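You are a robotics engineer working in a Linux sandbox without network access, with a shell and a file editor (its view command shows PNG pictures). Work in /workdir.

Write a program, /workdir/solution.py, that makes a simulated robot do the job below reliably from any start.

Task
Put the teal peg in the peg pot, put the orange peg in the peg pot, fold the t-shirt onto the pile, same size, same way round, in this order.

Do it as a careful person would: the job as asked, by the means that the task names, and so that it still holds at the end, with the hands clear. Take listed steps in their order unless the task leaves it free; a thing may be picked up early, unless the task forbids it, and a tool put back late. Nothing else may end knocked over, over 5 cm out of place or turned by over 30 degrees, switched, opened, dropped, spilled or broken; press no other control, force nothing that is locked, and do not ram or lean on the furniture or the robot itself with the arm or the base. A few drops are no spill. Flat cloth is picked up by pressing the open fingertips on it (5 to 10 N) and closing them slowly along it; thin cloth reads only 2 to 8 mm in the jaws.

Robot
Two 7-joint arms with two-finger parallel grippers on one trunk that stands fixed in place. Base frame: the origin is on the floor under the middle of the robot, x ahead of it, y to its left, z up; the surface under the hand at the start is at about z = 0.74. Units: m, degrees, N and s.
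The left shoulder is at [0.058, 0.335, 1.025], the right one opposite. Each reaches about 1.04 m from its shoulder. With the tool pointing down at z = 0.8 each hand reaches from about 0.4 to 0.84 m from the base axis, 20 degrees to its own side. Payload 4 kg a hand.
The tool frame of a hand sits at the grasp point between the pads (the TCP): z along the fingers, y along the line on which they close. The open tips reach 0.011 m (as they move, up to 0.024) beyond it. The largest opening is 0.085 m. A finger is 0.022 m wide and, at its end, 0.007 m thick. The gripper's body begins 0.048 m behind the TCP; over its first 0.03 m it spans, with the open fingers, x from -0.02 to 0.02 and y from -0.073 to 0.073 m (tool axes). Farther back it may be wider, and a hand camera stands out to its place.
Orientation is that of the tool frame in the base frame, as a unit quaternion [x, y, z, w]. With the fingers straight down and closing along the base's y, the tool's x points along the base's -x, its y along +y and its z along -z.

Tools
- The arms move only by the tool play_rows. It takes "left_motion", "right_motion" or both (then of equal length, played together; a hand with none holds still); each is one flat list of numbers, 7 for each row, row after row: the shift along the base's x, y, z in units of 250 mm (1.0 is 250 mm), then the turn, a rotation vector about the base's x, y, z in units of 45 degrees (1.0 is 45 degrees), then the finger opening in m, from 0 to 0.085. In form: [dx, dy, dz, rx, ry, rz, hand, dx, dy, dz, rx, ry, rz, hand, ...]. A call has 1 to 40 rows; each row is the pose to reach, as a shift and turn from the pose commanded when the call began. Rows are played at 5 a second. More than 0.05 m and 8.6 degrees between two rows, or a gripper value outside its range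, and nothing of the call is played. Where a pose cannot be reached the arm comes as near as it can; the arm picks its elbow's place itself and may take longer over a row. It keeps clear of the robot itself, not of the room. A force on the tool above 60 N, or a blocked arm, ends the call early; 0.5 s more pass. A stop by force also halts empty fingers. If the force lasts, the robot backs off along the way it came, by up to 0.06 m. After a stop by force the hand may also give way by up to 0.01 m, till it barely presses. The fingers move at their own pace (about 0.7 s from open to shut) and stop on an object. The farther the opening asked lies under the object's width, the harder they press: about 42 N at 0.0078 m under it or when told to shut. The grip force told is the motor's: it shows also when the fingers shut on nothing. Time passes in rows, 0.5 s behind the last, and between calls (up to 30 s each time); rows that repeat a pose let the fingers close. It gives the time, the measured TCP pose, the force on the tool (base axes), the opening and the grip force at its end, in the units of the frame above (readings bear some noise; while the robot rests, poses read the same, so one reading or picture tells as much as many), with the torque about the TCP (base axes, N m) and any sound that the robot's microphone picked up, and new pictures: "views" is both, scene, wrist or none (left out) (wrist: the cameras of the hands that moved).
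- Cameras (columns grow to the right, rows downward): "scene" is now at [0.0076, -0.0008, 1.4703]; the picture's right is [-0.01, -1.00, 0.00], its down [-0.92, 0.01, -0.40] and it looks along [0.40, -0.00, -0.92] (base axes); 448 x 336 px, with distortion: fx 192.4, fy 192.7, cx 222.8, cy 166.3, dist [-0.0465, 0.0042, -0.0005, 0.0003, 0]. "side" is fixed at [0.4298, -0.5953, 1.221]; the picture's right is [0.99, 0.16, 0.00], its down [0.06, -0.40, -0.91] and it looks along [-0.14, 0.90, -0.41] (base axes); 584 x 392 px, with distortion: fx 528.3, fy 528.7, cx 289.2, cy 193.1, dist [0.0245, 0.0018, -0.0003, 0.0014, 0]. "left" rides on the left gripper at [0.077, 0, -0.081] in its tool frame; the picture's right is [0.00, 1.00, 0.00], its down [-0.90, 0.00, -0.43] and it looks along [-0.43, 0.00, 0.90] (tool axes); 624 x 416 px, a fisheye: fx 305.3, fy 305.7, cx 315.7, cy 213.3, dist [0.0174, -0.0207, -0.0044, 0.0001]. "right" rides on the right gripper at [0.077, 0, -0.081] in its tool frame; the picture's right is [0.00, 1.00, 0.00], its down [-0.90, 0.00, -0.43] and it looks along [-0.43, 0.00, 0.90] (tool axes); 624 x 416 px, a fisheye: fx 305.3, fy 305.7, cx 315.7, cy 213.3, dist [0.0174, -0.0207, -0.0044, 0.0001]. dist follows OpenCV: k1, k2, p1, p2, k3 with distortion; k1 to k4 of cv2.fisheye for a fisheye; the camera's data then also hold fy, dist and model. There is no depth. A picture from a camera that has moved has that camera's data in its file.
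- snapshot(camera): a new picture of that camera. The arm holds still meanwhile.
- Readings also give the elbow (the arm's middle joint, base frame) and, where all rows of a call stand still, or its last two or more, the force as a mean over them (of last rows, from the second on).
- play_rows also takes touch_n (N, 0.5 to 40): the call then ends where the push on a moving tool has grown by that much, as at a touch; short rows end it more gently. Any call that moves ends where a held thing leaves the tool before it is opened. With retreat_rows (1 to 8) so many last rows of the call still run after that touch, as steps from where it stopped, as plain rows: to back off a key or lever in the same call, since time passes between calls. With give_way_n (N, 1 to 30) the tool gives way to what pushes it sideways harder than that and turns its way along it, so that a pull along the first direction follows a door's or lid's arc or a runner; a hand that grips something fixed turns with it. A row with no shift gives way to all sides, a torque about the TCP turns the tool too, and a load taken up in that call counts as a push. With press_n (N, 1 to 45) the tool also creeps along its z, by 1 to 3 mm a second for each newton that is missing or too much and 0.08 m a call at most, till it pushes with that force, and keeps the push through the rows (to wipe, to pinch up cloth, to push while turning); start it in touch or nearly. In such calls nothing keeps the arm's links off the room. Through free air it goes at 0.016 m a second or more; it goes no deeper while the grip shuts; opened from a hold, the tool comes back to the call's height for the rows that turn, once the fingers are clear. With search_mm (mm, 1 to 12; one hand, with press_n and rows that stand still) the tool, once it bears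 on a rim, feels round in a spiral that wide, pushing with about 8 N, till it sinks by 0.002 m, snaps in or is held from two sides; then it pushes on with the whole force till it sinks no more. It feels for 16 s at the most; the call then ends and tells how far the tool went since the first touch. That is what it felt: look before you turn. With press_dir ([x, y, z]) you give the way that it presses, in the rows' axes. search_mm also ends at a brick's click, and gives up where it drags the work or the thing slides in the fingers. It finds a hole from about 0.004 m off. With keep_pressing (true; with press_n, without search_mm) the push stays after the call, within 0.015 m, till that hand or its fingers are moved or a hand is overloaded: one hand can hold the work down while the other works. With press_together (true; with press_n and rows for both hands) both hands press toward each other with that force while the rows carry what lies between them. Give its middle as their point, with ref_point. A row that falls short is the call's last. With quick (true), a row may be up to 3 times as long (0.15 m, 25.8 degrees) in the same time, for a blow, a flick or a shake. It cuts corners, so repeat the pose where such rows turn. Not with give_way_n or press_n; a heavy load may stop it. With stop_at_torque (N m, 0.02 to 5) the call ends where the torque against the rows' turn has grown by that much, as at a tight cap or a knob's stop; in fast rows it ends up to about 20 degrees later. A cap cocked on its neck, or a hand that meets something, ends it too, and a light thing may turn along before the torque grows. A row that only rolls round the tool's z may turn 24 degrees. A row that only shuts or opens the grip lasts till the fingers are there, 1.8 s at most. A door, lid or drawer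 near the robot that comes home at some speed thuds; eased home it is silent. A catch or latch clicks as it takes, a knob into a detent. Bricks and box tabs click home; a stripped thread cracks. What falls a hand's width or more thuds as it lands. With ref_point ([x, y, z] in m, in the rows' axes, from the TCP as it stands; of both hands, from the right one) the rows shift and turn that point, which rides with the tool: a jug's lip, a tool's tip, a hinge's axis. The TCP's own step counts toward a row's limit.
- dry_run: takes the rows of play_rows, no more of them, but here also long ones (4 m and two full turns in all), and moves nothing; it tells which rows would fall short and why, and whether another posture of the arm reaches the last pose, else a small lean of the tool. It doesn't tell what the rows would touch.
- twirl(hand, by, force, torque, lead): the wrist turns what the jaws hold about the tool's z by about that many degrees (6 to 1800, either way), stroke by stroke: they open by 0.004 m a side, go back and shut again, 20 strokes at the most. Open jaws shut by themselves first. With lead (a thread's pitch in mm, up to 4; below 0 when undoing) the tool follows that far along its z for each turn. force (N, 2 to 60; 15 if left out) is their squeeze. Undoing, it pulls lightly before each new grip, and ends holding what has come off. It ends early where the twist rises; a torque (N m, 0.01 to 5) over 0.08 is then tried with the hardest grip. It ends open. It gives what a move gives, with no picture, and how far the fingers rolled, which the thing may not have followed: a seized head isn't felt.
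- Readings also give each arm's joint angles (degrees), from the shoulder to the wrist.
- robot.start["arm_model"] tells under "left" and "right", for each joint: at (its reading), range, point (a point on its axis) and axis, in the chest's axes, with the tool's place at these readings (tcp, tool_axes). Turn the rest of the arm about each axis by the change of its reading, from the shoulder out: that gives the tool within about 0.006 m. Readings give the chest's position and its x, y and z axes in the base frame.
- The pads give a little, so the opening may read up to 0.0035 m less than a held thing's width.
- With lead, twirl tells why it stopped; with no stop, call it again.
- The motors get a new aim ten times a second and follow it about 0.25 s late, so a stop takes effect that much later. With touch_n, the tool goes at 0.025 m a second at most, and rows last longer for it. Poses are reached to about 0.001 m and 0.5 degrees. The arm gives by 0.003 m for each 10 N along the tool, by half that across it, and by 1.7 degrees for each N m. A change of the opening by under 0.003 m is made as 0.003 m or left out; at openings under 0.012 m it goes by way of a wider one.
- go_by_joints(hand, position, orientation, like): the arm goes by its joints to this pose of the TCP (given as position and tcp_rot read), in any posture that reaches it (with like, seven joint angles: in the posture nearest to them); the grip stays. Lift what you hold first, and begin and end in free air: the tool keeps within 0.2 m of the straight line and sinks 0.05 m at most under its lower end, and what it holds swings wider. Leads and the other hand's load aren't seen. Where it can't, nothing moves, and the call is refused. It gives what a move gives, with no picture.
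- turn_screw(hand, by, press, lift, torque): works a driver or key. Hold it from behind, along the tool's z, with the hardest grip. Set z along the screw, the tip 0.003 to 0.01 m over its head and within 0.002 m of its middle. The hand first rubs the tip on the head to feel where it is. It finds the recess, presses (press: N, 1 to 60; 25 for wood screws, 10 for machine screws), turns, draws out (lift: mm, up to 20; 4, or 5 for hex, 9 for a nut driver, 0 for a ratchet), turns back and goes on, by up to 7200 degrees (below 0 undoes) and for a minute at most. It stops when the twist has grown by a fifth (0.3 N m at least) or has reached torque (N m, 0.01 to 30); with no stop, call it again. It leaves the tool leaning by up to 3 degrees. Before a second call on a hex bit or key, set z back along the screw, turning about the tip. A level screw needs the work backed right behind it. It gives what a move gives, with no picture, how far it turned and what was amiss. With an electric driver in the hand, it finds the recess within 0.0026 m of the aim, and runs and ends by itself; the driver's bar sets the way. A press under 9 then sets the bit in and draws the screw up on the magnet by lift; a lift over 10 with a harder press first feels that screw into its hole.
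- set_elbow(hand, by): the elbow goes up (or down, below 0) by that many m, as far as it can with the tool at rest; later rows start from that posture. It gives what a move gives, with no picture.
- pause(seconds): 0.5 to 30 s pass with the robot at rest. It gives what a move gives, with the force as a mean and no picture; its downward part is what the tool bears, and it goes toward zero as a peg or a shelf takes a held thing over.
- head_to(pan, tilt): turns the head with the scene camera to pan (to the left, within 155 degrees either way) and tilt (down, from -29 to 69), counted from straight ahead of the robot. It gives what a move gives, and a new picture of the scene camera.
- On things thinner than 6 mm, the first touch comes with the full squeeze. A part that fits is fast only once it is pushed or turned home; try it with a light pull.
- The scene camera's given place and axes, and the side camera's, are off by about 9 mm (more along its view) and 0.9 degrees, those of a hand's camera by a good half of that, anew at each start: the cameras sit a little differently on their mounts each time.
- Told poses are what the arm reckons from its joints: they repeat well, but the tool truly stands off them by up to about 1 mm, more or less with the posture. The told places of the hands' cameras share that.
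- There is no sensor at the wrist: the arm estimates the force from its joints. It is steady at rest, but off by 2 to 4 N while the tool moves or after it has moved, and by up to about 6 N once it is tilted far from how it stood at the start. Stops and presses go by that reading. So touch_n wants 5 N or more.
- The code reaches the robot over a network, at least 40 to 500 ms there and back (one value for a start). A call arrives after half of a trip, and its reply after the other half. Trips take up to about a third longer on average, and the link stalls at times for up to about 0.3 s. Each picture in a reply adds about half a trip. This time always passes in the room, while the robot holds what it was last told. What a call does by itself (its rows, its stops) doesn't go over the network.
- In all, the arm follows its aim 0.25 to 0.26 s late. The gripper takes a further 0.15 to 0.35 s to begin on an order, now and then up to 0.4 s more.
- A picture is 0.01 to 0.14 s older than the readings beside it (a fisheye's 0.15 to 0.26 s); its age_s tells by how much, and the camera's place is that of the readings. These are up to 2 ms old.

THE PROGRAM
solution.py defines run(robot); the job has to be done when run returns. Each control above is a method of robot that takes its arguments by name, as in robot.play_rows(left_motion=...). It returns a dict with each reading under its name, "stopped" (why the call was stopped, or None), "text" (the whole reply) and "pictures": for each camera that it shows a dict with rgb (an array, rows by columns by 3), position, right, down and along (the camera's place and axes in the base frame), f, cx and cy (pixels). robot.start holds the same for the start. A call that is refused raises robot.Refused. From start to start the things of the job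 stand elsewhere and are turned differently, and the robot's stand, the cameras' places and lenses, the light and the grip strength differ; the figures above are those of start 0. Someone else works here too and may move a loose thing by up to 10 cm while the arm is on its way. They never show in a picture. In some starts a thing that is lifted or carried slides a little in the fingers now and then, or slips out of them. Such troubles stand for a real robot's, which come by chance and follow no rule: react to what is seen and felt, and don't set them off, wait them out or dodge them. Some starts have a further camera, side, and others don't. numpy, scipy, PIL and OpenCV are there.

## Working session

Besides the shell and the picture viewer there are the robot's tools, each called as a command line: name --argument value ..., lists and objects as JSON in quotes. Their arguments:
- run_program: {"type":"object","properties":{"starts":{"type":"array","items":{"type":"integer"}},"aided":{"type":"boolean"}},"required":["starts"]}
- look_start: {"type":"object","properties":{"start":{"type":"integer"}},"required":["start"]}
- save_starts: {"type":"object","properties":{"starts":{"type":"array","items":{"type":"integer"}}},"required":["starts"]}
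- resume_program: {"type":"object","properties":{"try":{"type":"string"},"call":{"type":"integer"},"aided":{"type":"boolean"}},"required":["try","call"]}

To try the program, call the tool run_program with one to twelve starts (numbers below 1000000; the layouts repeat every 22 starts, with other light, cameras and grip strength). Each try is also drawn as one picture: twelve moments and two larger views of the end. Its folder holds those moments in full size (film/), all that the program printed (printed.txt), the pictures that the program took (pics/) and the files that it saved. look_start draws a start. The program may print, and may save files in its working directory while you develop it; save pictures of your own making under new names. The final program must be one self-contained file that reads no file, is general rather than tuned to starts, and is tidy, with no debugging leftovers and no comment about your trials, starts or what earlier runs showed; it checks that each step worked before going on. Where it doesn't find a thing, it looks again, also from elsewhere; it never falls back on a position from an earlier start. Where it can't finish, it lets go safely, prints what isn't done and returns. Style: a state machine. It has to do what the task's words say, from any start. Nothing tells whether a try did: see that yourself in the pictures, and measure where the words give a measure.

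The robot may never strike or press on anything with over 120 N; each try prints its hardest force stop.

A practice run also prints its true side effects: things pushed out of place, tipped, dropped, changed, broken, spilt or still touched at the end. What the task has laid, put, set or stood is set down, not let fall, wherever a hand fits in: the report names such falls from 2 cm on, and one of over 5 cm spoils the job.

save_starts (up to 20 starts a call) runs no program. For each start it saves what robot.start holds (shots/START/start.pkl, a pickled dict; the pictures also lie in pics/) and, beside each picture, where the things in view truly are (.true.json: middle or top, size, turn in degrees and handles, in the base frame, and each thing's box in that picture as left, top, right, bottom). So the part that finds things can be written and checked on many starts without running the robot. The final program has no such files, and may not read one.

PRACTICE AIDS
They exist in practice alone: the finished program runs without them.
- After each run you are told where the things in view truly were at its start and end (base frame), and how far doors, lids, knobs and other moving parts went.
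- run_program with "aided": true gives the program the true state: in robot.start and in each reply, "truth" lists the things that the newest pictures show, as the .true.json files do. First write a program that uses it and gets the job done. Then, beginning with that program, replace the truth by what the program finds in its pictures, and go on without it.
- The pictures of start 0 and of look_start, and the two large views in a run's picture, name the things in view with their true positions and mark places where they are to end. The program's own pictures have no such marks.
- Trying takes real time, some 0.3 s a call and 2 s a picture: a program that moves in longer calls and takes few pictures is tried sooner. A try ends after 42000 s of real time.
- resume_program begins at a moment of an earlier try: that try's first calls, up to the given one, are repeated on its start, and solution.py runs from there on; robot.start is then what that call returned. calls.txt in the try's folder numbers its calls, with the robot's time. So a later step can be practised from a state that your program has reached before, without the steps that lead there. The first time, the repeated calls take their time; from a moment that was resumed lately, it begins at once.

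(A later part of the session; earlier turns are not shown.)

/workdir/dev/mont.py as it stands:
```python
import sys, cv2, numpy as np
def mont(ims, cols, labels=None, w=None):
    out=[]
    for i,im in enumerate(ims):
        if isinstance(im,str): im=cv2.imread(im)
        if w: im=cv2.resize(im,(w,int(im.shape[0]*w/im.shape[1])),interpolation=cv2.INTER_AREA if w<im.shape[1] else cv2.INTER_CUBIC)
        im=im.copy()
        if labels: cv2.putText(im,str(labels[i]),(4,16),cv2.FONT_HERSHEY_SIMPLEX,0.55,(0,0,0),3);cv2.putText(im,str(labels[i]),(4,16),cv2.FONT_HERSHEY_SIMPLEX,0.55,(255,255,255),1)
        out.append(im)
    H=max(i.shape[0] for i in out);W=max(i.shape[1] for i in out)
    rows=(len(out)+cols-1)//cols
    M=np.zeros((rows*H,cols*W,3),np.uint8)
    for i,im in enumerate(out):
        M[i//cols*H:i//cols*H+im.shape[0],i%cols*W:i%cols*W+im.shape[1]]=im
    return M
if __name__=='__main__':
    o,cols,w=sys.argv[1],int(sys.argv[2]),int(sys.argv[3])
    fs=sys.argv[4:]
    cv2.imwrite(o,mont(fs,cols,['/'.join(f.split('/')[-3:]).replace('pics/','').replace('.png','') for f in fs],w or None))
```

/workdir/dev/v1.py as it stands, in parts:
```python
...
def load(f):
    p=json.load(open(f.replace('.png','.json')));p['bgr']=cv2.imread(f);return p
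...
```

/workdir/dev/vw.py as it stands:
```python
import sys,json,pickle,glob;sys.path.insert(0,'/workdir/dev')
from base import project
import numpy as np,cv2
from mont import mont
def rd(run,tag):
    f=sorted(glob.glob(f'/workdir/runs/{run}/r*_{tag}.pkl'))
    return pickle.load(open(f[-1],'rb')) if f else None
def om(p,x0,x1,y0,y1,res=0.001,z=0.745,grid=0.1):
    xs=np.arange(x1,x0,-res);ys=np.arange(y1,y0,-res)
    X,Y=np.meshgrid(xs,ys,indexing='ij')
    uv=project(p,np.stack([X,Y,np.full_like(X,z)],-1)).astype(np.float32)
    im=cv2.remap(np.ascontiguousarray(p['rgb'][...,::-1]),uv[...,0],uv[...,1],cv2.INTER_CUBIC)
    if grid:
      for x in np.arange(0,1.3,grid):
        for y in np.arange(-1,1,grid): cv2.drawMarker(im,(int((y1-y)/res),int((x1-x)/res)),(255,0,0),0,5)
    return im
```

View /workdir/start0/pics/000_scene.png

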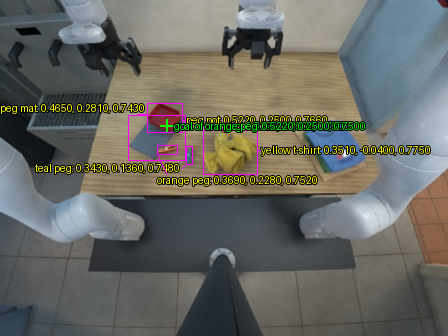

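```bash
cd /workdir && ls runs/006_start19 runs/006_start19/film && cat runs/006_start19/printed.txt | cut -c1-260 | tail -40 && python3 - <<'E'
import sys;sys.path.insert(0,'dev')
from vw import *
ims=[];L=[]
for tag in('hang','lay1','hang2','lay2'):
    r=rd('006_start19',tag)
    ims.append(r['pictures']['scene']['rgb'][...,::-1]);L.append(tag)
    if tag.startswith('lay'):
        ims.append(om(r['pictures']['scene'],0.2,0.95,-0.55,0.35,res=0.0015));L.append(tag)
cv2.imwrite('tmp/a.png',mont(ims,3,L,600))
E
```

```text
runs/006_start19:
calls.txt
film
film.png
pics
printed.txt
r01_start.pkl
r02_sv1.pkl
r03_sv2.pkl
r04_sv3.pkl
r05_sv4.pkl
r06_head.pkl
r07_teal_above.pkl
r08_teal_over_pot.pkl
r09_teal_left.pkl
r10_orange_above.pkl
r11_orange_over_pot.pkl
r12_orange_left.pkl
r13_sleeve_above.pkl
r14_hang.pkl
r15_lay1.pkl
r16_shoulder_above.pkl
r17_hang2.pkl
r18_lay2.pkl
solution.py

runs/006_start19/film:
00_0s.png
01_6s.png
02_14s.png
03_20s.png
04_26s.png
05_38s.png
06_43s.png
07_57s.png
08_64s.png
09_69s.png
10_82s.png
11_86s.png
[+55] sv4 t 10.6 stop None | l [0.3493, 0.5003, 1.0501] F[0.2, -0.6, -0.2] w0.0853 g0.1 | r [0.455, -0.4812, 1.0196] F[-0.7, 0.9, 1.4] w0.0853 g0.0
      own [[0.412, -0.233, 0.743], [0.453, -0.23, 0.741], [0.516, -0.277, 0.741], [0.412, -0.122, 0.741]] neck [0.504, -0.191, 0.747] open 0.2 top 0.858
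[+61] park t 12.2 stop None | l [0.3499, 0.4997, 1.0502] F[0.8, -1.1, 0.2] w0.0853 g0.2 | r [0.3497, -0.5503, 1.0502] F[-0.4, 0.4, -0.3] w0.0853 g0.1
[+67] head t 13.8 stop None | l [0.3498, 0.4999, 1.0501] F[0.9, -1.0, 0.1] w0.0853 g0.1 | r [0.3499, -0.5501, 1.0504] F[-0.2, 1.2, -0.5] w0.0853 g0.0
      own [[0.412, -0.233, 0.743], [0.453, -0.23, 0.741], [0.516, -0.277, 0.741], [0.412, -0.122, 0.741]] neck [0.504, -0.191, 0.747] open 0.2 top 0.858
[37.3, 10.0, 79.9, 102.7, -10.3, 75.9, 45.0] [83.7, -16.6, 108.1, 98.4, 16.0, 76.7, 21.4]
[+78] teal above t 16.7 stop None | l [0.4154, 0.1298, 0.8914] F[0.1, 0.7, 0.7] w0.0449 g0.1 | r [0.3499, -0.5501, 1.0505] F[-1.2, 0.7, -0.1] w0.0853 g0.1
      own [[0.412, -0.233, 0.743], [0.453, -0.23, 0.741], [0.516, -0.277, 0.741], [0.412, -0.122, 0.741]] neck [0.504, -0.191, 0.747] open 0.2 top 0.858
[+91] peg grip t 20.1 stop None | l [0.4158, 0.1314, 0.772] F[-1.8, 0.2, 2.0] w0.019 g21.8 | r [0.3499, -0.55, 1.0504] F[-0.7, 0.8, -0.2] w0.0853 g0.0
[+118] teal over pot t 24.7 stop None | l [0.5718, 0.1963, 0.8615] F[-1.1, 0.1, 1.1] w0.0187 g21.7 | r [0.3499, -0.5501, 1.0504] F[-0.4, 1.7, -0.7] w0.0853 g0.0
      own [[0.412, -0.233, 0.743], [0.453, -0.23, 0.741], [0.516, -0.277, 0.741], [0.412, -0.122, 0.741]] neck [0.504, -0.191, 0.747] open 0.2 top 0.858
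[+132] in pot t 27.9 stop None | l [0.5717, 0.1967, 0.782] F[-0.9, -0.3, -2.2] w0.0187 g21.4 | r [0.3499, -0.55, 1.0504] F[-1.8, 0.1, 0.6] w0.0853 g0.0
[+140] teal left t 29.8 stop None | l [0.5723, 0.1963, 0.8827] F[-0.4, -0.4, 0.0] w0.0275 g0.1 | r [0.35, -0.55, 1.0504] F[-1.7, 0.5, 0.3] w0.0853 g0.0
      own [[0.412, -0.233, 0.743], [0.453, -0.23, 0.741], [0.516, -0.277, 0.741], [0.412, -0.122, 0.741]] neck [0.504, -0.191, 0.747] open 0.2 top 0.858
[+147] orange above t 32.2 stop None | l [0.3109, 0.1355, 0.8872] F[-0.9, 0.2, 0.8] w0.0449 g0.1 | r [0.3501, -0.55, 1.0504] F[-1.6, -1.0, 0.6] w0.0853 g0.1
      own [[0.412, -0.233, 0.743], [0.453, -0.23, 0.741], [0.516, -0.277, 0.741], [0.412, -0.122, 0.741]] neck [0.504, -0.191, 0.747] open 0.2 top 0.858
[+158] peg grip t 35.0 stop None | l [0.3109, 0.1353, 0.7673] F[-0.5, -1.2, 1.1] w0.0187 g21.5 | r [0.3499, -0.5501, 1.0504] F[-1.5, -0.6, 0.2] w0.0853 g0.0
[+173] orange over pot t 38.0 stop None | l [0.6017, 0.196, 0.8618] F[-0.6, -1.1, 1.0] w0.0187 g22.0 | r [0.3498, -0.5501, 1.0504] F[-0.9, 0.5, -0.6] w0.0853 g0.0
      own [[0.412, -0.233, 0.743], [0.453, -0.23, 0.741], [0.516, -0.277, 0.741], [0.412, -0.122, 0.741]] neck [0.504, -0.191, 0.747] open 0.2 top 0.858
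[+186] in pot t 41.1 stop None | l [0.6015, 0.1959, 0.7817] F[0.0, 0.1, -0.8] w0.0187 g21.9 | r [0.35, -0.55, 1.0504] F[-1.0, -0.2, -1.2] w0.0853 g0.0
[+196] orange left t 43.1 stop None | l [0.6018, 0.1957, 0.8826] F[-0.1, -0.3, 0.9] w0.0275 g0.2 | r [0.35, -0.55, 1.0504] F[-0.2, -0.2, -0.8] w0.0853 g0.0
      own [[0.412, -0.233, 0.743], [0.453, -0.23, 0.741], [0.516, -0.277, 0.741], [0.412, -0.122, 0.741]] neck [0.504, -0.191, 0.747] open 0.2 top 0.858
[+225] sleeve above t 51.2 stop None | l [0.4026, -0.1366, 0.9031] F[-0.1, 0.0, 0.4] w0.0394 g0.1 | r [0.5314, -0.2803, 0.9028] F[-1.7, 0.1, 0.4] w0.0401 g0.0
      own [[0.412, -0.233, 0.743], [0.453, -0.23, 0.741], [0.516, -0.277, 0.741], [0.412, -0.122, 0.741]] neck [0.504, -0.191, 0.747] open 0.2 top 0.858
[+329] sleeve shut t 54.1 stop None | l [0.4031, -0.1381, 0.7658] F[0.5, -1.0, 5.1] w0.0041 g22.2 | r [0.5328, -0.2792, 0.7665] F[0.1, 0.4, 6.6] w0.0041 g21.8
[+494] hang t 57.0 stop None | l [0.3296, 0.1122, 1.1095] F[1.5, -0.7, -0.3] w0.0041 g22.2 | r [0.33, -0.312, 1.1105] F[-0.4, 1.8, -0.4] w0.0041 g21.7
      own [[0.31, 0.03, 0.776], [0.344, -0.249, 0.796], [0.33, -0.291, 1.094], [0.33, 0.121, 1.087]] neck [0.377, -0.102, 0.988] open 0.21 top 1.104
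[+642] laid t 60.8 stop None | l [0.4795, 0.1124, 0.772] F[-1.3, 0.2, -0.9] w0.0041 g22.0 | r [0.4794, -0.3119, 0.7724] F[0.3, 0.2, -0.1] w0.0041 g21.9
[+718] lay1 t 63.7 stop None | l [0.5498, 0.16, 1.001] F[-0.3, -0.9, 0.5] w0.0401 g0.0 | r [0.5496, -0.3602, 1.0006] F[-1.4, 0.0, -0.2] w0.0401 g0.2
      own [[0.345, 0.039, 0.744], [0.368, -0.25, 0.743], [0.481, -0.288, 0.756], [0.489, 0.122, 0.744]] neck [0.587, -0.109, 0.742] open 0.53 top 0.777
[+727] shoulder above t 65.9 stop None | l [0.5738, -0.0089, 0.9037] F[0.7, 0.2, 1.2] w0.0401 g0.0 | r [0.57, -0.2083, 0.9037] F[-1.4, -1.0, 0.5] w0.0401 g0.1
      own [[0.345, 0.039, 0.744], [0.368, -0.25, 0.743], [0.481, -0.288, 0.756], [0.489, 0.122, 0.744]] neck [0.587, -0.109, 0.742] open 0.53 top 0.777
[+797] shoulder shut t 68.8 stop None | l [0.5741, -0.0088, 0.7659] F[-0.9, -1.3, 5.5] w0.002 g21.8 | r [0.571, -0.2071, 0.7698] F[-3.4, 0.1, 13.4] w0.0024 g21.8
[+962] hang2 t 73.2 stop None | l [0.7892, -0.0053, 1.219] F[-2.2, 1.6, -0.9] w0.002 g22.0 | r [0.7899, -0.1953, 1.2202] F[-1.5, -1.0, -1.5] w0.0024 g22.0
      own [[0.751, 0.025, 0.8], [0.739, -0.224, 0.809], [0.808, -0.236, 1.082], [0.848, 0.035, 1.072]] neck [0.83, -0.096, 1.191] open 0.14 top 1.225
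[+1075] laid2 t 77.5 stop None | l [0.3299, -0.0049, 0.7692] F[0.5, 0.0, 4.3] w0.002 g22.3 | r [0.3301, -0.195, 0.7714] F[0.0, -0.8, 3.6] w0.0024 g21.9
[+1165] lay2 t 82.2 stop None | l [0.4495, 0.1705, 1.0499] F[-0.9, -1.8, -0.2] w0.0452 g0.0 | r [0.4501, -0.37, 1.0504] F[-2.5, 1.4, -0.8] w0.0449 g0.0
      own [[0.68, 0.052, 0.742], [0.712, -0.218, 0.748], [0.415, -0.315, 0.753], [0.416, 0.11, 0.751]] neck [0.298, -0.098, 0.742] open 0.85 top 0.771
[+1169] pause t 84.2 stop None | l [0.4494, 0.1699, 1.049] F[0.7, -0.8, 0.4] w0.0452 g0.1 | r [0.4501, -0.3702, 1.0501] F[-2.5, 1.4, -0.9] w0.0449 g0.1
[+1174] pause t 85.9 stop None | l [0.4494, 0.17, 1.049] F[0.8, -0.8, 0.3] w0.0452 g0.0 | r [0.4501, -0.3702, 1.0501] F[-2.4, 1.4, -0.9] w0.0449 g0.0
```

View /workdir/tmp/a.png

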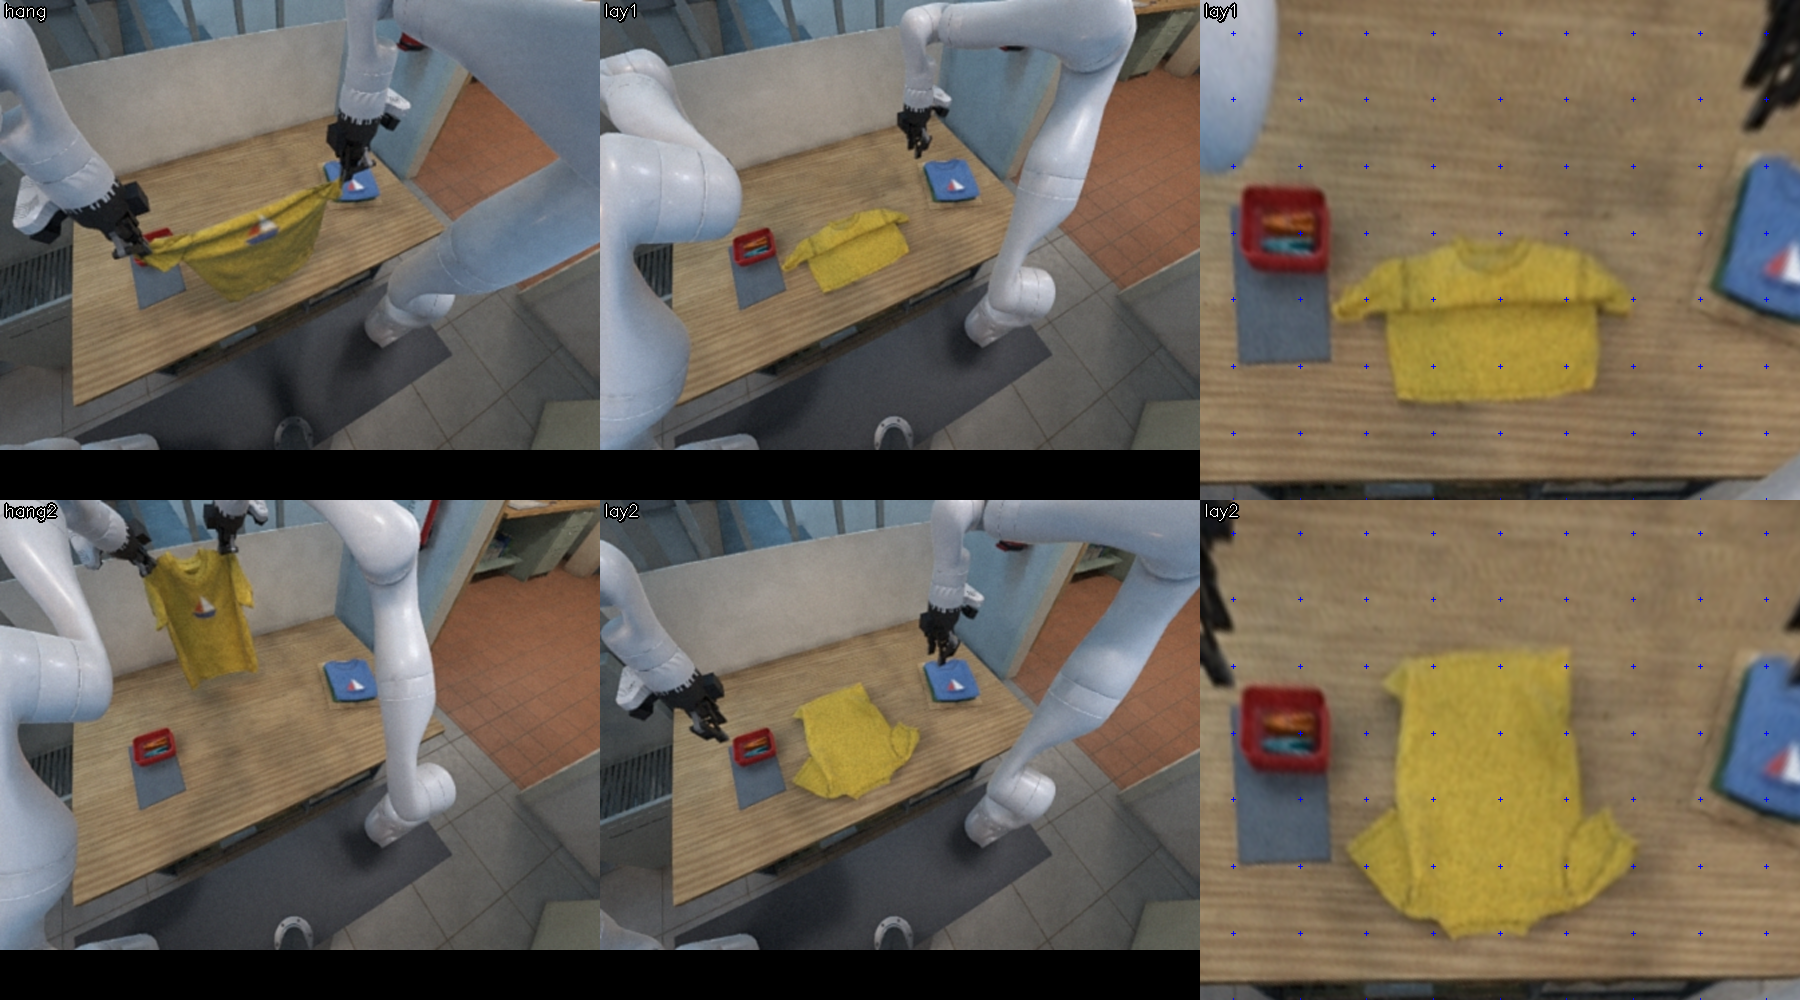

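```bash
cd /workdir && python3 - <<'E'
import pickle,glob,numpy as np
np.set_printoptions(precision=3,suppress=True,linewidth=200)
for n in (0,):
    s=pickle.load(open(f'shots/{n}/start.pkl','rb'))
    for h in('left','right'):
        m=s['arm_model'][h]
        print(h,m.keys())
        for i in range(7): print(i+1,m['at'][i],m['range'][i],m['point'][i],m['axis'][i])
        print(m['tcp'],m['tool_axes'])
for n in range(0,44):
    try:s=pickle.load(open(f'shots/{n}/start.pkl','rb'))
    except: continue
    print(n,s['left_joint angles'],s['left_position'],s['right_joint angles'],s['right_position'],s['chest position'])
E
```

```text
left dict_keys(['at', 'range', 'point', 'axis', 'slides', 'tcp', 'tool_axes'])
1 -26.22 [-175.0, 175.0] [0.06, 0.33, -0.1284] [0.0, 0.0, -1.0]
2 17.83 [-126.0, 126.0] [0.0576, 0.3348, 0.0] [-0.4419, 0.8971, 0.0]
3 -44.46 [-175.0, 175.0] [0.1126, 0.369, 0.2003] [0.2746, 0.1353, 0.952]
4 86.46 [2.0, 145.0] [0.1686, 0.3915, 0.4019] [0.2828, 0.9349, -0.2144]
5 12.89 [-175.0, 175.0] [0.3615, 0.319, 0.3701] [0.9342, -0.3191, -0.1593]
6 80.81 [-117.0, 117.0] [0.4604, 0.2851, 0.3532] [0.3241, 0.946, 0.006]
7 161.11 [-175.0, 175.0] [0.4607, 0.2858, 0.1858] [0.0023, 0.0055, -1.0]
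[0.4611, 0.2866, 0.0437] [[-1.0, 0.0004, -0.0023], [0.0004, 1.0, 0.0055], [0.0023, 0.0055, -1.0]]
right dict_keys(['at', 'range', 'point', 'axis', 'slides', 'tcp', 'tool_axes'])
1 21.33 [-175.0, 175.0] [0.06, -0.33, -0.1284] [0.0, 0.0, 1.0]
2 22.53 [-126.0, 126.0] [0.062, -0.335, 0.0] [-0.3638, 0.9315, 0.0]
3 -17.99 [-175.0, 175.0] [0.1394, -0.3116, 0.1943] [-0.357, -0.1394, -0.9237]
4 70.48 [2.0, 145.0] [0.2106, -0.2773, 0.3894] [-0.6117, 0.7822, 0.1183]
5 6.79 [-175.0, 175.0] [0.3702, -0.1433, 0.3829] [-0.7847, -0.6189, 0.035]
6 87.98 [-117.0, 117.0] [0.4532, -0.0776, 0.3791] [-0.6193, 0.7852, 0.0002]
7 141.72 [-175.0, 175.0] [0.4531, -0.0774, 0.2117] [-0.0001, -0.0003, 1.0]
[0.4532, -0.0774, 0.0696] [[-1.0, 0.0003, -0.0001], [0.0003, 1.0, 0.0003], [0.0001, 0.0003, -1.0]]
0 [-26.2, 17.8, -44.5, 86.5, 12.9, 80.8, 161.1] [0.4612, 0.2866, 1.0685] [21.3, 22.5, -18.0, 70.5, 6.8, 88.0, 141.7] [0.4531, -0.0774, 1.0945] [-0.0, -0.0001, 1.0246]
1 [126.9, -40.9, 75.7, 86.8, 40.4, 101.7, 134.3] [0.4418, 0.3172, 1.1053] [-1.9, 30.8, -38.4, 75.3, 18.8, 80.2, 144.4] [0.5201, -0.1579, 1.0276] [0.0001, 0.0001, 1.0247]
2 [-24.6, 32.8, -67.5, 78.3, 30.1, 88.0, 139.8] [0.4952, 0.2241, 1.0647] [2.2, 21.1, -36.3, 85.7, 12.6, 77.2, 140.6] [0.4413, -0.1303, 1.0417] [-0.0, -0.0, 1.025]
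3 [0.1, 34.2, -42.6, 70.9, 22.5, 83.2, 139.8] [0.5271, 0.1307, 1.0305] [121.0, -34.0, 80.6, 87.1, 33.9, 97.7, 142.8] [0.4325, -0.3295, 1.113] [0.0, 0.0001, 1.0249]
4 [-12.2, 25.2, -39.3, 84.7, 16.1, 75.9, 151.7] [0.4948, 0.2234, 1.0227] [7.0, 22.7, -33.1, 84.2, 12.6, 76.7, 138.9] [0.447, -0.1111, 1.0343] [-0.0001, -0.0002, 1.0248]
5 [29.2, 24.0, 55.9, 90.5, -20.3, 76.3, -150.8] [0.4868, 0.395, 1.0208] [25.1, 23.1, -14.0, 67.1, 5.6, 90.4, 142.1] [0.4551, -0.0672, 1.1058] [0.0002, 0.0, 1.0248]
6 [-43.2, 22.1, -69.1, 81.1, 20.7, 90.5, 155.9] [0.4494, 0.3071, 1.1129] [37.5, 16.2, -6.7, 83.2, 1.8, 80.7, 135.9] [0.3736, -0.0419, 1.0689] [-0.0001, 0.0, 1.0247]
7 [-24.6, 19.6, -64.6, 84.2, 17.8, 87.2, 140.5] [0.4181, 0.1899, 1.1003] [-26.5, 17.8, -64.2, 82.9, 16.0, 89.1, 143.2] [0.4144, -0.1992, 1.1152] [0.0001, 0.0, 1.0249]
8 [140.9, -44.9, 83.8, 86.1, 45.0, 97.1, 127.4] [0.48, 0.2557, 1.0614] [9.7, 35.0, -31.8, 66.9, 17.7, 82.7, 141.1] [0.5352, -0.0949, 1.024] [-0.0001, -0.0001, 1.0249]
9 [-2.7, 24.4, -28.8, 79.5, 11.6, 79.2, 153.8] [0.5042, 0.202, 1.0418] [4.9, 19.2, -33.1, 77.4, 10.4, 86.4, 142.8] [0.4411, -0.1294, 1.0954] [-0.0001, 0.0001, 1.0248]
10 [-14.8, 22.2, -36.9, 87.9, 13.4, 74.3, 156.4] [0.4836, 0.2465, 1.0233] [4.3, 21.6, -36.2, 81.1, 12.7, 81.3, 139.4] [0.444, -0.1186, 1.0619] [0.0001, -0.0001, 1.0247]
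11 [5.9, 32.5, -30.5, 73.9, 16.2, 77.8, 144.1] [0.5281, 0.128, 1.0073] [-34.9, 20.2, -73.9, 88.4, 19.6, 86.0, 140.7] [0.4077, -0.214, 1.0924] [-0.0, 0.0001, 1.0248]
12 [-36.1, 37.0, -79.1, 76.8, 36.4, 94.1, 142.6] [0.5003, 0.2901, 1.0816] [12.5, 19.7, -24.8, 75.3, 8.1, 86.8, 143.5] [0.4454, -0.1137, 1.0955] [-0.0, 0.0002, 1.0248]
13 [-39.2, 28.2, -73.7, 83.1, 27.1, 88.5, 146.8] [0.4637, 0.2835, 1.0837] [-2.2, 19.5, -40.3, 82.9, 12.5, 82.3, 141.9] [0.4364, -0.1442, 1.0719] [-0.0, -0.0001, 1.0246]
14 [-8.8, 27.2, 35.9, 74.0, -15.7, 83.7, -136.6] [0.484, 0.5761, 1.0515] [46.8, 22.5, 0.0, 83.5, -0.1, 73.9, 133.1] [0.3764, 0.0093, 1.0175] [-0.0, -0.0, 1.0247]
15 [-25.5, 38.0, -70.9, 84.9, 36.0, 82.5, 133.7] [0.498, 0.2193, 1.0133] [-29.9, 28.7, -64.9, 82.7, 25.9, 84.8, 145.4] [0.481, -0.2528, 1.0613] [0.0, -0.0001, 1.0246]
16 [-16.3, 27.2, -47.7, 83.0, 20.2, 78.6, 147.8] [0.4969, 0.2207, 1.0321] [6.7, 19.4, -30.6, 80.2, 9.8, 83.0, 143.0] [0.4422, -0.1272, 1.0762] [-0.0001, 0.0001, 1.0248]
17 [-0.6, 16.0, -33.6, 83.8, 8.8, 82.9, 146.9] [0.4304, 0.1621, 1.0829] [-25.7, 17.8, -62.8, 84.8, 15.8, 86.9, 143.2] [0.4152, -0.1977, 1.1026] [0.0002, -0.0001, 1.025]
18 [-17.7, 25.4, -46.6, 83.3, 18.5, 79.2, 150.4] [0.4916, 0.2327, 1.0407] [-4.2, 18.1, -40.8, 82.9, 11.8, 83.3, 143.4] [0.4331, -0.1546, 1.0812] [-0.0001, -0.0, 1.0247]
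19 [-35.4, 21.5, -59.4, 84.6, 18.5, 84.4, 156.1] [0.46, 0.2899, 1.08] [2.4, 16.4, -32.1, 76.9, 8.7, 89.1, 146.4] [0.4341, -0.1519, 1.1157] [-0.0002, -0.0001, 1.0248]
20 [-37.2, 29.5, -73.4, 83.2, 28.2, 87.9, 144.9] [0.4689, 0.275, 1.0757] [-19.7, 31.1, -55.3, 85.3, 25.8, 77.1, 142.6] [0.4974, -0.2177, 1.011] [-0.0001, -0.0001, 1.0248]
21 [-0.4, 7.5, 29.8, 86.3, -3.7, 87.1, -149.8] [0.3931, 0.4894, 1.1166] [51.5, 23.9, 3.3, 70.9, -1.2, 85.3, 131.8] [0.3741, 0.0387, 1.0737] [-0.0, -0.0002, 1.0246]
22 [-27.8, 16.6, -44.6, 84.6, 11.7, 83.6, 163.2] [0.4561, 0.2946, 1.0858] [41.2, 18.9, -3.1, 89.0, 1.0, 72.2, 135.6] [0.3745, -0.0301, 1.0175] [0.0001, 0.0001, 1.0248]
23 [41.4, 25.1, 66.5, 83.5, -22.9, 86.2, -155.4] [0.4918, 0.3406, 1.0707] [1.6, 21.0, -38.0, 82.6, 12.9, 80.7, 140.2] [0.4415, -0.128, 1.0608] [0.0002, -0.0001, 1.0249]
24 [-15.7, 30.7, -54.5, 77.7, 24.8, 83.8, 142.5] [0.5058, 0.1997, 1.049] [5.0, 18.9, -33.2, 74.6, 10.2, 89.4, 143.1] [0.4405, -0.1305, 1.1124] [0.0, -0.0, 1.0249]
25 [14.5, 35.2, -25.7, 64.4, 14.6, 83.4, 142.3] [0.5377, 0.0801, 1.0257] [-31.4, 33.7, -72.6, 84.1, 32.1, 85.4, 139.2] [0.4836, -0.2477, 1.0469] [0.0, 0.0001, 1.0247]
26 [-16.9, 23.2, -43.7, 80.6, 15.9, 82.5, 153.4] [0.4885, 0.2393, 1.0644] [11.4, 21.6, -28.2, 78.5, 10.1, 82.2, 140.9] [0.4483, -0.1034, 1.0671] [-0.0002, -0.0002, 1.0249]
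27 [30.0, 26.9, 66.0, 79.4, -24.4, 88.9, -146.0] [0.4987, 0.4108, 1.0798] [45.4, 18.8, 0.4, 71.5, -0.1, 89.7, 134.9] [0.3768, -0.0095, 1.112] [-0.0, -0.0, 1.0249]
28 [34.3, 25.0, 67.1, 81.7, -22.9, 88.1, -148.5] [0.4876, 0.394, 1.0821] [-3.1, 31.2, -40.7, 75.1, 19.9, 80.6, 143.6] [0.5197, -0.1574, 1.0289] [0.0001, 0.0001, 1.0248]
29 [137.4, -43.3, 80.9, 84.5, 43.5, 100.1, 129.6] [0.4702, 0.2737, 1.0859] [-15.8, 30.9, -52.5, 81.9, 24.5, 79.1, 142.8] [0.504, -0.203, 1.0218] [0.0001, -0.0002, 1.025]
30 [-47.1, 32.5, -86.5, 84.3, 32.4, 92.8, 143.0] [0.4494, 0.306, 1.0933] [14.7, 22.8, -25.0, 79.2, 9.5, 80.2, 140.3] [0.4505, -0.0923, 1.0514] [0.0001, 0.0, 1.0247]
31 [3.3, 15.8, -29.3, 82.1, 7.6, 84.2, 147.6] [0.4318, 0.1565, 1.0899] [-4.9, 30.9, -41.5, 77.1, 20.2, 79.5, 143.8] [0.5171, -0.1666, 1.0231] [0.0001, -0.0002, 1.025]
32 [-6.7, 15.4, -38.8, 86.8, 9.8, 81.2, 147.4] [0.425, 0.1766, 1.0746] [-6.6, 31.3, -42.9, 79.6, 21.2, 77.2, 143.3] [0.5155, -0.1726, 1.01] [0.0001, -0.0001, 1.0248]
33 [18.7, 22.0, -20.8, 70.1, 7.6, 89.2, 141.7] [0.4517, 0.0854, 1.1031] [-52.1, 28.9, -86.1, 84.1, 28.9, 93.3, 148.4] [0.4366, -0.3233, 1.1073] [0.0002, 0.0, 1.0247]
34 [-5.7, 15.8, -38.6, 85.5, 9.9, 82.2, 146.8] [0.4264, 0.1718, 1.0795] [2.8, 18.8, -35.2, 76.6, 10.7, 87.9, 143.0] [0.4391, -0.1357, 1.1041] [0.0003, -0.0, 1.0249]
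35 [-8.4, 13.7, -38.6, 85.1, 8.5, 84.2, 149.7] [0.4201, 0.1869, 1.0941] [4.9, 18.8, -32.4, 78.1, 10.0, 85.9, 143.4] [0.4405, -0.1326, 1.0935] [-0.0001, 0.0, 1.0247]
36 [-11.7, 12.2, 28.2, 100.0, -6.1, 69.3, -138.4] [0.3729, 0.5445, 1.0139] [51.0, 25.9, 0.1, 71.2, -0.1, 82.8, 129.1] [0.372, 0.0561, 1.0551] [-0.0001, -0.0, 1.0249]
37 [9.9, 19.4, -27.0, 78.6, 8.7, 84.1, 143.5] [0.4434, 0.1213, 1.082] [-31.9, 21.6, -72.2, 89.7, 20.6, 83.8, 138.5] [0.4118, -0.2047, 1.0774] [0.0001, 0.0, 1.0246]
38 [-9.2, 20.9, -27.5, 90.3, 10.0, 71.2, 159.9] [0.4821, 0.2508, 1.0095] [16.8, 21.5, -22.9, 70.3, 8.2, 89.7, 141.8] [0.4502, -0.092, 1.1075] [-0.0001, 0.0001, 1.0247]
39 [-7.0, 18.7, -22.4, 90.3, 7.4, 72.5, 163.5] [0.4763, 0.261, 1.0204] [-29.4, 21.4, -72.0, 83.6, 20.3, 89.5, 138.4] [0.4148, -0.1971, 1.1089] [-0.0001, -0.0001, 1.0249]
```

```bash
cd /workdir && python3 - <<'E'
import pickle,glob,numpy as np
for n in (0,19,8):
    print('---',n)
    for f in sorted(glob.glob(f'runs/006_start{n}/r*.pkl')):
        r=pickle.load(open(f,'rb'))
        print(f.split('/')[-1][:-4].ljust(20),r['left_position'],r['left_joint angles'],r['left_elbow'],'|',r['right_joint angles'])
E
grep -h '!' runs/006_start{0,6,8,29,28}/printed.txt | cut -c1-300 | head -30
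```

```text
--- 0
r01_start            [0.4612, 0.2866, 1.0685] [-26.2, 17.8, -44.5, 86.5, 12.9, 80.8, 161.1] [0.1689, 0.3909, 1.4269] | [21.3, 22.5, -18.0, 70.5, 6.8, 88.0, 141.7]
r02_sv1              [0.4201, 0.22, 1.0606] [32.4, 9.6, 18.7, 93.6, -3.2, 77.5, 76.6] [0.1241, 0.2961, 1.439] | [51.2, 9.7, 51.8, 96.7, -7.8, 77.4, 91.8]
r03_sv2              [0.4201, 0.2199, 1.06] [73.9, 19.4, 77.8, 95.0, -19.3, 81.2, 6.3] [0.1101, 0.193, 1.4199] | [71.2, 28.0, 95.5, 97.3, -27.9, 86.0, 26.9]
r04_sv3              [0.4419, 0.2504, 0.9997] [85.8, 12.5, 84.6, 114.7, -15.5, 49.7, 5.8] [0.0779, 0.2339, 1.4339] | [82.8, 4.8, 29.5, 109.2, 11.3, 58.2, -58.9]
r05_sv4              [0.3497, 0.5001, 1.05] [87.6, -7.2, 114.4, 102.7, 6.8, 74.4, 25.3] [0.072, 0.377, 1.4429] | [68.8, -34.6, 59.8, 121.5, 35.7, 65.4, -22.0]
r06_head             [0.3497, 0.5, 1.05] [87.6, -7.2, 114.4, 102.7, 6.8, 74.4, 25.3] [0.072, 0.377, 1.4429] | [82.5, -37.3, 81.3, 98.4, 36.8, 88.7, -4.4]
r07_teal_above       [0.3434, 0.1371, 0.8872] [169.6, -25.8, 125.2, 120.5, 28.6, 47.6, -60.9] [0.238, 0.347, 1.4062] | [82.5, -37.4, 81.3, 98.4, 36.8, 88.7, -4.4]
r08_teal_over_pot    [0.5126, 0.2328, 0.8622] [150.2, -54.8, 107.1, 99.9, 55.9, 70.7, -30.4] [0.362, 0.4881, 1.2721] | [82.4, -37.3, 81.2, 98.4, 36.8, 88.7, -4.4]
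r09_teal_left        [0.5128, 0.2319, 0.8826] [149.7, -52.8, 105.9, 98.8, 53.8, 72.3, -29.3] [0.353, 0.486, 1.284] | [82.4, -37.3, 81.3, 98.4, 36.8, 88.7, -4.4]
r10_orange_above     [0.3692, 0.2283, 0.8913] [140.9, -49.9, 88.1, 123.4, 54.4, 70.5, -7.9] [0.314, 0.521, 1.301] | [82.4, -37.4, 81.3, 98.4, 36.8, 88.7, -4.4]
r11_orange_over_pot  [0.5318, 0.2674, 0.8615] [146.9, -55.0, 108.5, 97.6, 55.6, 70.7, -24.4] [0.3528, 0.5049, 1.2711] | [82.4, -37.3, 81.3, 98.4, 36.8, 88.7, -4.4]
r12_orange_left      [0.5315, 0.2678, 0.8823] [146.1, -53.6, 106.5, 96.3, 54.0, 73.0, -23.4] [0.346, 0.5063, 1.279] | [82.4, -37.3, 81.3, 98.4, 36.8, 88.7, -4.4]
r13_sleeve_above     [0.3526, 0.0734, 0.9085] [175.5, -32.3, 118.0, 110.8, 33.8, 57.4, -175.3] [0.2809, 0.333, 1.3829] | [163.4, -28.5, 122.1, 112.4, 29.3, 55.3, -94.4]
r14_hang             [0.3301, 0.1528, 1.1104] [131.2, -14.6, 81.8, 95.0, 14.7, 87.2, -140.7] [0.1339, 0.3981, 1.4339] | [127.4, 9.8, 137.1, 80.8, -7.0, 106.2, -79.5]
r15_lay1             [0.5501, 0.201, 1.0005] [158.7, -42.5, 113.3, 77.8, 38.6, 84.1, -133.5] [0.3262, 0.418, 1.3389] | [147.7, -30.6, 126.8, 65.7, 24.1, 94.3, -102.3]
r16_shoulder_above   [0.3926, 0.0787, 0.9151] [175.4, -33.6, 122.0, 104.9, 32.5, 60.1, -175.1] [0.2892, 0.3328, 1.3781] | [160.6, -17.6, 124.5, 101.3, 15.6, 69.3, -130.3]
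r17_hang2            [0.5202, 0.06, 1.1541] [173.8, -32.0, 110.5, 63.3, 36.0, 90.7, -142.0] [0.2781, 0.34, 1.3849] | [175.8, -29.7, 116.2, 34.6, 36.8, 117.7, -120.8]
r18_lay2             [0.3755, 0.061, 1.0678] [175.4, -45.2, 93.9, 75.9, 34.3, 103.9, -165.5] [0.3539, 0.341, 1.326] | [167.5, -34.2, 114.3, 58.0, 33.0, 101.1, -129.4]
--- 19
r01_start            [0.46, 0.2899, 1.08] [-35.4, 21.5, -59.4, 84.6, 18.5, 84.4, 156.1] [0.1762, 0.4231, 1.4179] | [2.4, 16.4, -32.1, 76.9, 8.7, 89.1, 146.4]
r02_sv1              [0.4198, 0.2004, 1.0604] [25.5, 10.3, 7.2, 92.4, -1.4, 77.5, 72.0] [0.131, 0.3019, 1.4391] | [24.5, 7.5, 23.0, 96.3, -3.0, 76.9, 88.8]
r03_sv2              [0.42, 0.1994, 1.0598] [74.0, 19.1, 73.9, 94.0, -18.5, 80.9, 2.0] [0.1089, 0.1949, 1.4201] | [66.9, 17.4, 81.9, 97.6, -17.7, 80.2, 17.4]
r04_sv3              [0.5066, 0.1967, 1.001] [69.5, 24.6, 70.2, 102.0, -26.7, 56.1, 8.2] [0.132, 0.1639, 1.4049] | [101.3, 13.3, 99.4, 113.8, -15.2, 54.1, 3.9]
r05_sv4              [0.3493, 0.5003, 1.0501] [37.1, 10.0, 79.9, 102.7, -10.4, 75.9, 45.2] [0.1289, 0.2911, 1.4379] | [94.4, -17.1, 108.1, 106.3, 14.6, 54.4, 9.4]
r06_head             [0.3498, 0.4999, 1.0501] [37.3, 10.0, 79.9, 102.7, -10.3, 75.9, 45.0] [0.13, 0.2901, 1.4378] | [83.7, -16.6, 108.1, 98.4, 16.0, 76.7, 21.4]
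r07_teal_above       [0.4154, 0.1298, 0.8914] [75.5, 41.8, 74.1, 108.7, -44.5, 65.8, -25.4] [0.1408, 0.057, 1.334] | [83.7, -16.6, 108.1, 98.4, 16.0, 76.6, 21.4]
r08_teal_over_pot    [0.5718, 0.1963, 0.8615] [33.9, 42.7, 33.7, 85.4, -25.7, 59.7, 97.6] [0.302, 0.1751, 1.3319] | [83.7, -16.6, 108.1, 98.4, 16.1, 76.7, 21.4]
r09_teal_left        [0.5723, 0.1963, 0.8827] [34.2, 41.1, 34.3, 84.0, -24.7, 62.5, 96.8] [0.2951, 0.1781, 1.339] | [83.7, -16.6, 108.1, 98.4, 16.1, 76.7, 21.4]
r10_orange_above     [0.3109, 0.1355, 0.8872] [84.3, 21.9, 60.6, 125.1, -26.7, 46.7, 24.9] [0.0849, 0.17, 1.413] | [83.8, -16.7, 108.1, 98.4, 16.1, 76.7, 21.4]
r11_orange_over_pot  [0.6017, 0.196, 0.8618] [30.8, 45.9, 32.0, 78.0, -25.3, 63.6, 96.9] [0.3249, 0.18, 1.3149] | [83.7, -16.6, 108.0, 98.5, 16.0, 76.6, 21.4]
r12_orange_left      [0.6018, 0.1957, 0.8826] [31.3, 44.5, 33.1, 76.7, -24.8, 66.1, 96.2] [0.317, 0.1811, 1.3231] | [83.7, -16.6, 108.1, 98.4, 16.1, 76.7, 21.4]
r13_sleeve_above     [0.4026, -0.1366, 0.9031] [85.5, 62.9, 81.4, 71.0, -61.7, 91.1, -154.4] [0.1009, -0.0449, 1.211] | [153.4, -38.4, 131.4, 94.6, 31.7, 62.0, -48.3]
r14_hang             [0.3296, 0.1122, 1.1095] [106.4, 27.5, 104.3, 91.9, -26.8, 94.8, -93.0] [0.016, 0.135, 1.3951] | [138.4, 9.2, 146.6, 101.2, -5.0, 86.4, -80.9]
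r15_lay1             [0.5498, 0.16, 1.001] [54.5, 45.0, 73.9, 75.3, -42.9, 89.4, -76.4] [0.2431, 0.0902, 1.3179] | [144.4, -33.7, 129.3, 81.4, 26.2, 77.0, -106.2]
r16_shoulder_above   [0.5738, -0.0089, 0.9037] [58.6, 60.7, 69.1, 60.0, -54.3, 88.6, -105.5] [0.261, 0.0191, 1.226] | [167.5, -42.1, 138.1, 83.5, 29.5, 65.7, -137.5]
r17_hang2            [0.7892, -0.0053, 1.219] [43.8, 47.0, 71.0, 37.9, -65.0, 67.8, -94.7] [0.2909, 0.1211, 1.308] | [173.6, -42.3, 127.4, 33.7, 42.4, 75.8, -111.4]
r18_lay2             [0.4495, 0.1705, 1.0499] [60.8, 20.5, 55.0, 88.6, -16.9, 79.7, -94.4] [0.1409, 0.2012, 1.4172] | [119.5, -25.6, 103.3, 93.8, 25.3, 80.9, -109.1]
--- 8
r01_start            [0.48, 0.2557, 1.0614] [140.9, -44.9, 83.8, 86.1, 45.0, 97.1, 127.4] [0.294, 0.5062, 1.3281] | [9.7, 35.0, -31.8, 66.9, 17.7, 82.7, 141.1]
r02_sv1              [0.4196, 0.2051, 1.0598] [143.5, -20.3, 107.5, 94.1, 19.7, 80.2, 51.3] [0.1809, 0.402, 1.4212] | [30.7, 7.7, 29.4, 96.4, -4.0, 77.0, 89.1]
r03_sv2              [0.4199, 0.2052, 1.0597] [155.8, -13.3, 129.7, 94.0, 10.4, 77.6, -27.8] [0.1499, 0.3527, 1.435] | [67.9, 19.9, 84.8, 97.2, -20.0, 81.7, 19.7]
r04_sv3              [0.464, 0.2356, 1.0006] [150.3, -10.2, 131.0, 110.2, 16.1, 50.0, -26.8] [0.1281, 0.3509, 1.4399] | [110.1, 29.7, 100.9, 109.8, -29.5, 63.1, -1.1]
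r05_sv4              [0.3502, 0.4994, 1.05] [115.6, -4.4, 147.4, 102.1, 2.4, 74.3, 31.4] [0.0879, 0.3478, 1.4449] | [95.8, -2.8, 124.0, 112.1, -5.9, 53.3, 31.6]
r06_head             [0.3502, 0.4994, 1.0499] [115.6, -4.4, 147.4, 102.1, 2.4, 74.3, 31.4] [0.0878, 0.3482, 1.4452] | [98.8, -10.1, 132.0, 98.3, 7.6, 74.9, 31.8]
r07_teal_above       [0.381, 0.1772, 0.8926] [167.8, -23.3, 135.3, 117.7, 22.2, 47.5, -39.4] [0.222, 0.3479, 1.4131] | [98.7, -10.1, 131.9, 98.3, 7.6, 74.9, 31.9]
r08_teal_over_pot    [0.547, 0.2159, 0.8624] [160.0, -47.5, 126.1, 92.3, 42.1, 62.5, -55.6] [0.3531, 0.4201, 1.3131] | [98.7, -10.1, 131.9, 98.3, 7.6, 74.9, 31.9]
r09_teal_left        [0.5476, 0.2165, 0.8824] [159.6, -45.8, 125.3, 90.9, 40.2, 64.7, -54.1] [0.3451, 0.4191, 1.3218] | [98.7, -10.1, 131.9, 98.3, 7.6, 74.9, 31.9]
r10_orange_above     [0.4435, 0.2196, 0.8932] [146.0, -50.4, 97.5, 110.6, 54.1, 71.3, 18.0] [0.333, 0.4989, 1.298] | [98.7, -10.1, 131.9, 98.3, 7.6, 74.9, 31.9]
r11_orange_over_pot  [0.5406, 0.2554, 0.8626] [154.3, -46.3, 125.1, 95.5, 42.7, 61.2, -52.6] [0.3378, 0.4467, 1.3188] | [98.7, -10.0, 131.9, 98.3, 7.6, 74.9, 31.9]
r12_orange_left      [0.5409, 0.2557, 0.8819] [153.8, -44.8, 124.2, 93.9, 40.7, 63.6, -50.9] [0.329, 0.4449, 1.3268] | [98.7, -10.1, 131.9, 98.3, 7.6, 74.9, 31.9]
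r13_sleeve_above     [0.4136, 0.0564, 0.9175] [175.2, -41.3, 114.0, 99.3, 40.8, 66.9, -175.1] [0.334, 0.338, 1.3451] | [156.5, -26.3, 134.0, 104.5, 21.9, 58.8, -49.2]
r14_hang             [0.5757, 0.0742, 1.0474] [175.3, -53.5, 96.0, 59.9, 57.1, 99.3, -150.7] [0.395, 0.345, 1.28] | [163.6, -31.5, 144.7, 46.8, 18.1, 104.2, -80.0]
r15_lay1             [0.5498, 0.1695, 0.9997] [160.5, -50.0, 100.7, 76.3, 49.0, 90.7, -143.4] [0.364, 0.4241, 1.3] | [138.0, -17.0, 134.5, 95.9, 10.9, 96.8, -76.5]
r16_shoulder_above   [0.4639, 0.0728, 0.9434] [175.3, -39.3, 121.1, 90.4, 34.8, 70.3, -175.5] [0.323, 0.337, 1.3541] | [156.3, -20.6, 128.9, 105.9, 9.7, 85.0, -91.5]
r17_hang2            [0.4655, 0.0731, 1.1414] [175.3, -42.8, 90.8, 61.2, 46.5, 109.9, -154.6] [0.3409, 0.3411, 1.338] | [140.3, -16.4, 112.3, 73.6, 3.4, 117.6, -103.9]
r18_lay2             [0.4696, 0.072, 1.1453] [175.5, -39.9, 96.9, 60.1, 42.3, 107.3, -151.5] [0.3251, 0.3381, 1.352] | [136.2, -16.5, 106.7, 80.1, 1.5, 117.6, -107.5]
     ! left hand out of reach, approached as far as the arm can: row 17 (row 17: joint 1, 7 at its end (1 is at the shoulder); short by 0.01 m and 4.0 degrees)
     ! left hand out of reach, approached as far as the arm can: row 1 (row 1: joint 1, 7 at its end (1 is at the shoulder); short by 0.041 m and 4.0 degrees)
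     ! left hand out of reach, approached as far as the arm can: row 6 (row 6: joint 1, 7 at its end (1 is at the shoulder); short by 0.033 m and 3.0 degrees)
     ! left hand out of reach, approached as far as the arm can: row 1 (row 1: joint 1, 7 at its end (1 is at the shoulder); short by 0.03 m and 1.0 degrees)
     ! right hand out of reach, approached as far as the arm can: row 9 (row 9: joint 1, 6 at its end (1 is at the shoulder); short by 0.015 m and 1.0 degrees)
     ! left hand out of reach, approached as far as the arm can: row 5 (row 5: joint 1 at its end (1 is at the shoulder); short by 0.035 m and 5.0 degrees)
     ! left hand out of reach, approached as far as the arm can: row 3 (row 3: joint 1 at its end (1 is at the shoulder); short by 0.021 m and 0.0 degrees)
     ! left hand out of reach, approached as far as the arm can: row 4 (row 4: joint 1, 4 at its end (1 is at the shoulder); short by 0.02 m and 0.0 degrees)
     ! left hand out of reach, approached as far as the arm can: row 13 (row 13: joint 1, 7 at its end (1 is at the shoulder); short by 0.005 m and 2.0 degrees)
     ! left hand out of reach, approached as far as the arm can: row 1 (row 1: joint 1, 7 at its end (1 is at the shoulder); short by 0.032 m and 1.0 degrees)
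     ! left hand out of reach, approached as far as the arm can: row 9 (row 9: joint 1 at its end (1 is at the shoulder); short by 0.031 m and 1.0 degrees)
     ! right hand out of reach, approached as far as the arm can: row 9 (row 9: joint 6 at its end (1 is at the shoulder); short by 0.022 m and 2.0 degrees)
     ! left hand out of reach, approached as far as the arm can: row 2 (row 2: joint 1, 7 at its end (1 is at the shoulder); short by 0.042 m and 0.0 degrees)
     ! left hand out of reach, approached as far as the arm can: row 3 (row 3: joint 1 at its end (1 is at the shoulder); short by 0.01 m and 1.0 degrees)
     ! left hand out of reach, approached as far as the arm can: row 1 (row 1: joint 1 at its end (1 is at the shoulder); short by 0.005 m and 1.0 degrees)
     ! left hand out of reach, approached as far as the arm can: row 3 (row 3: joint 1 at its end (1 is at the shoulder); short by 0.021 m and 0.0 degrees)
     ! left hand out of reach, approached as far as the arm can: row 12 (row 12: joint 1, 7 at its end (1 is at the shoulder); short by 0.016 m and 6.0 degrees)
     ! left hand out of reach, approached as far as the arm can: row 1 (row 1: joint 1, 7 at its end (1 is at the shoulder); short by 0.038 m and 7.0 degrees)
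     ! left hand out of reach, approached as far as the arm can: row 7 (row 7: joint 1 at its end (1 is at the shoulder); short by 0.018 m and 1.0 degrees)
     ! left hand out of reach, approached as far as the arm can: row 4 (row 4: joint 1, 7 at its end (1 is at the shoulder); short by 0.012 m and 2.0 degrees)
     ! left hand out of reach, approached as far as the arm can: row 1 (row 1: joint 1, 7 at its end (1 is at the shoulder); short by 0.041 m and 4.0 degrees)
     ! left hand out of reach, approached as far as the arm can: row 6 (row 6: joint 1 at its end (1 is at the shoulder); short by 0.032 m and 4.0 degrees)
     ! left hand out of reach, approached as far as the arm can: row 1 (row 1: joint 1 at its end (1 is at the shoulder); short by 0.018 m and 1.0 degrees)
     ! left hand out of reach, approached as far as the arm can: row 2 (row 2: joint 1 at its end (1 is at the shoulder); short by 0.021 m and 0.0 degrees)
     ! right hand out of reach, approached as far as the arm can: row 2 (row 2: joint 6 at its end (1 is at the shoulder); short by 0.016 m and 0.0 degrees)
     ! left hand out of reach, approached as far as the arm can: row 17 (row 17: joint 1 at its end (1 is at the shoulder); short by 0.012 m and 7.0 degrees)
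     ! left hand out of reach, approached as far as the arm can: row 1 (row 1: joint 1 at its end (1 is at the shoulder); short by 0.017 m and 6.0 degrees)
     ! right hand out of reach, approached as far as the arm can: row 11 (row 11: joint 6 at its end (1 is at the shoulder); short by 0.018 m and 0.0 degrees)
     ! left hand out of reach, approached as far as the arm can: row 3 (row 3: joint 1, 7 at its end (1 is at the shoulder); short by 0.01 m and 1.0 degrees)
     ! left hand out of reach, approached as far as the arm can: row 1 (row 1: joint 1, 7 at its end (1 is at the shoulder); short by 0.026 m and 2.0 degrees)
```

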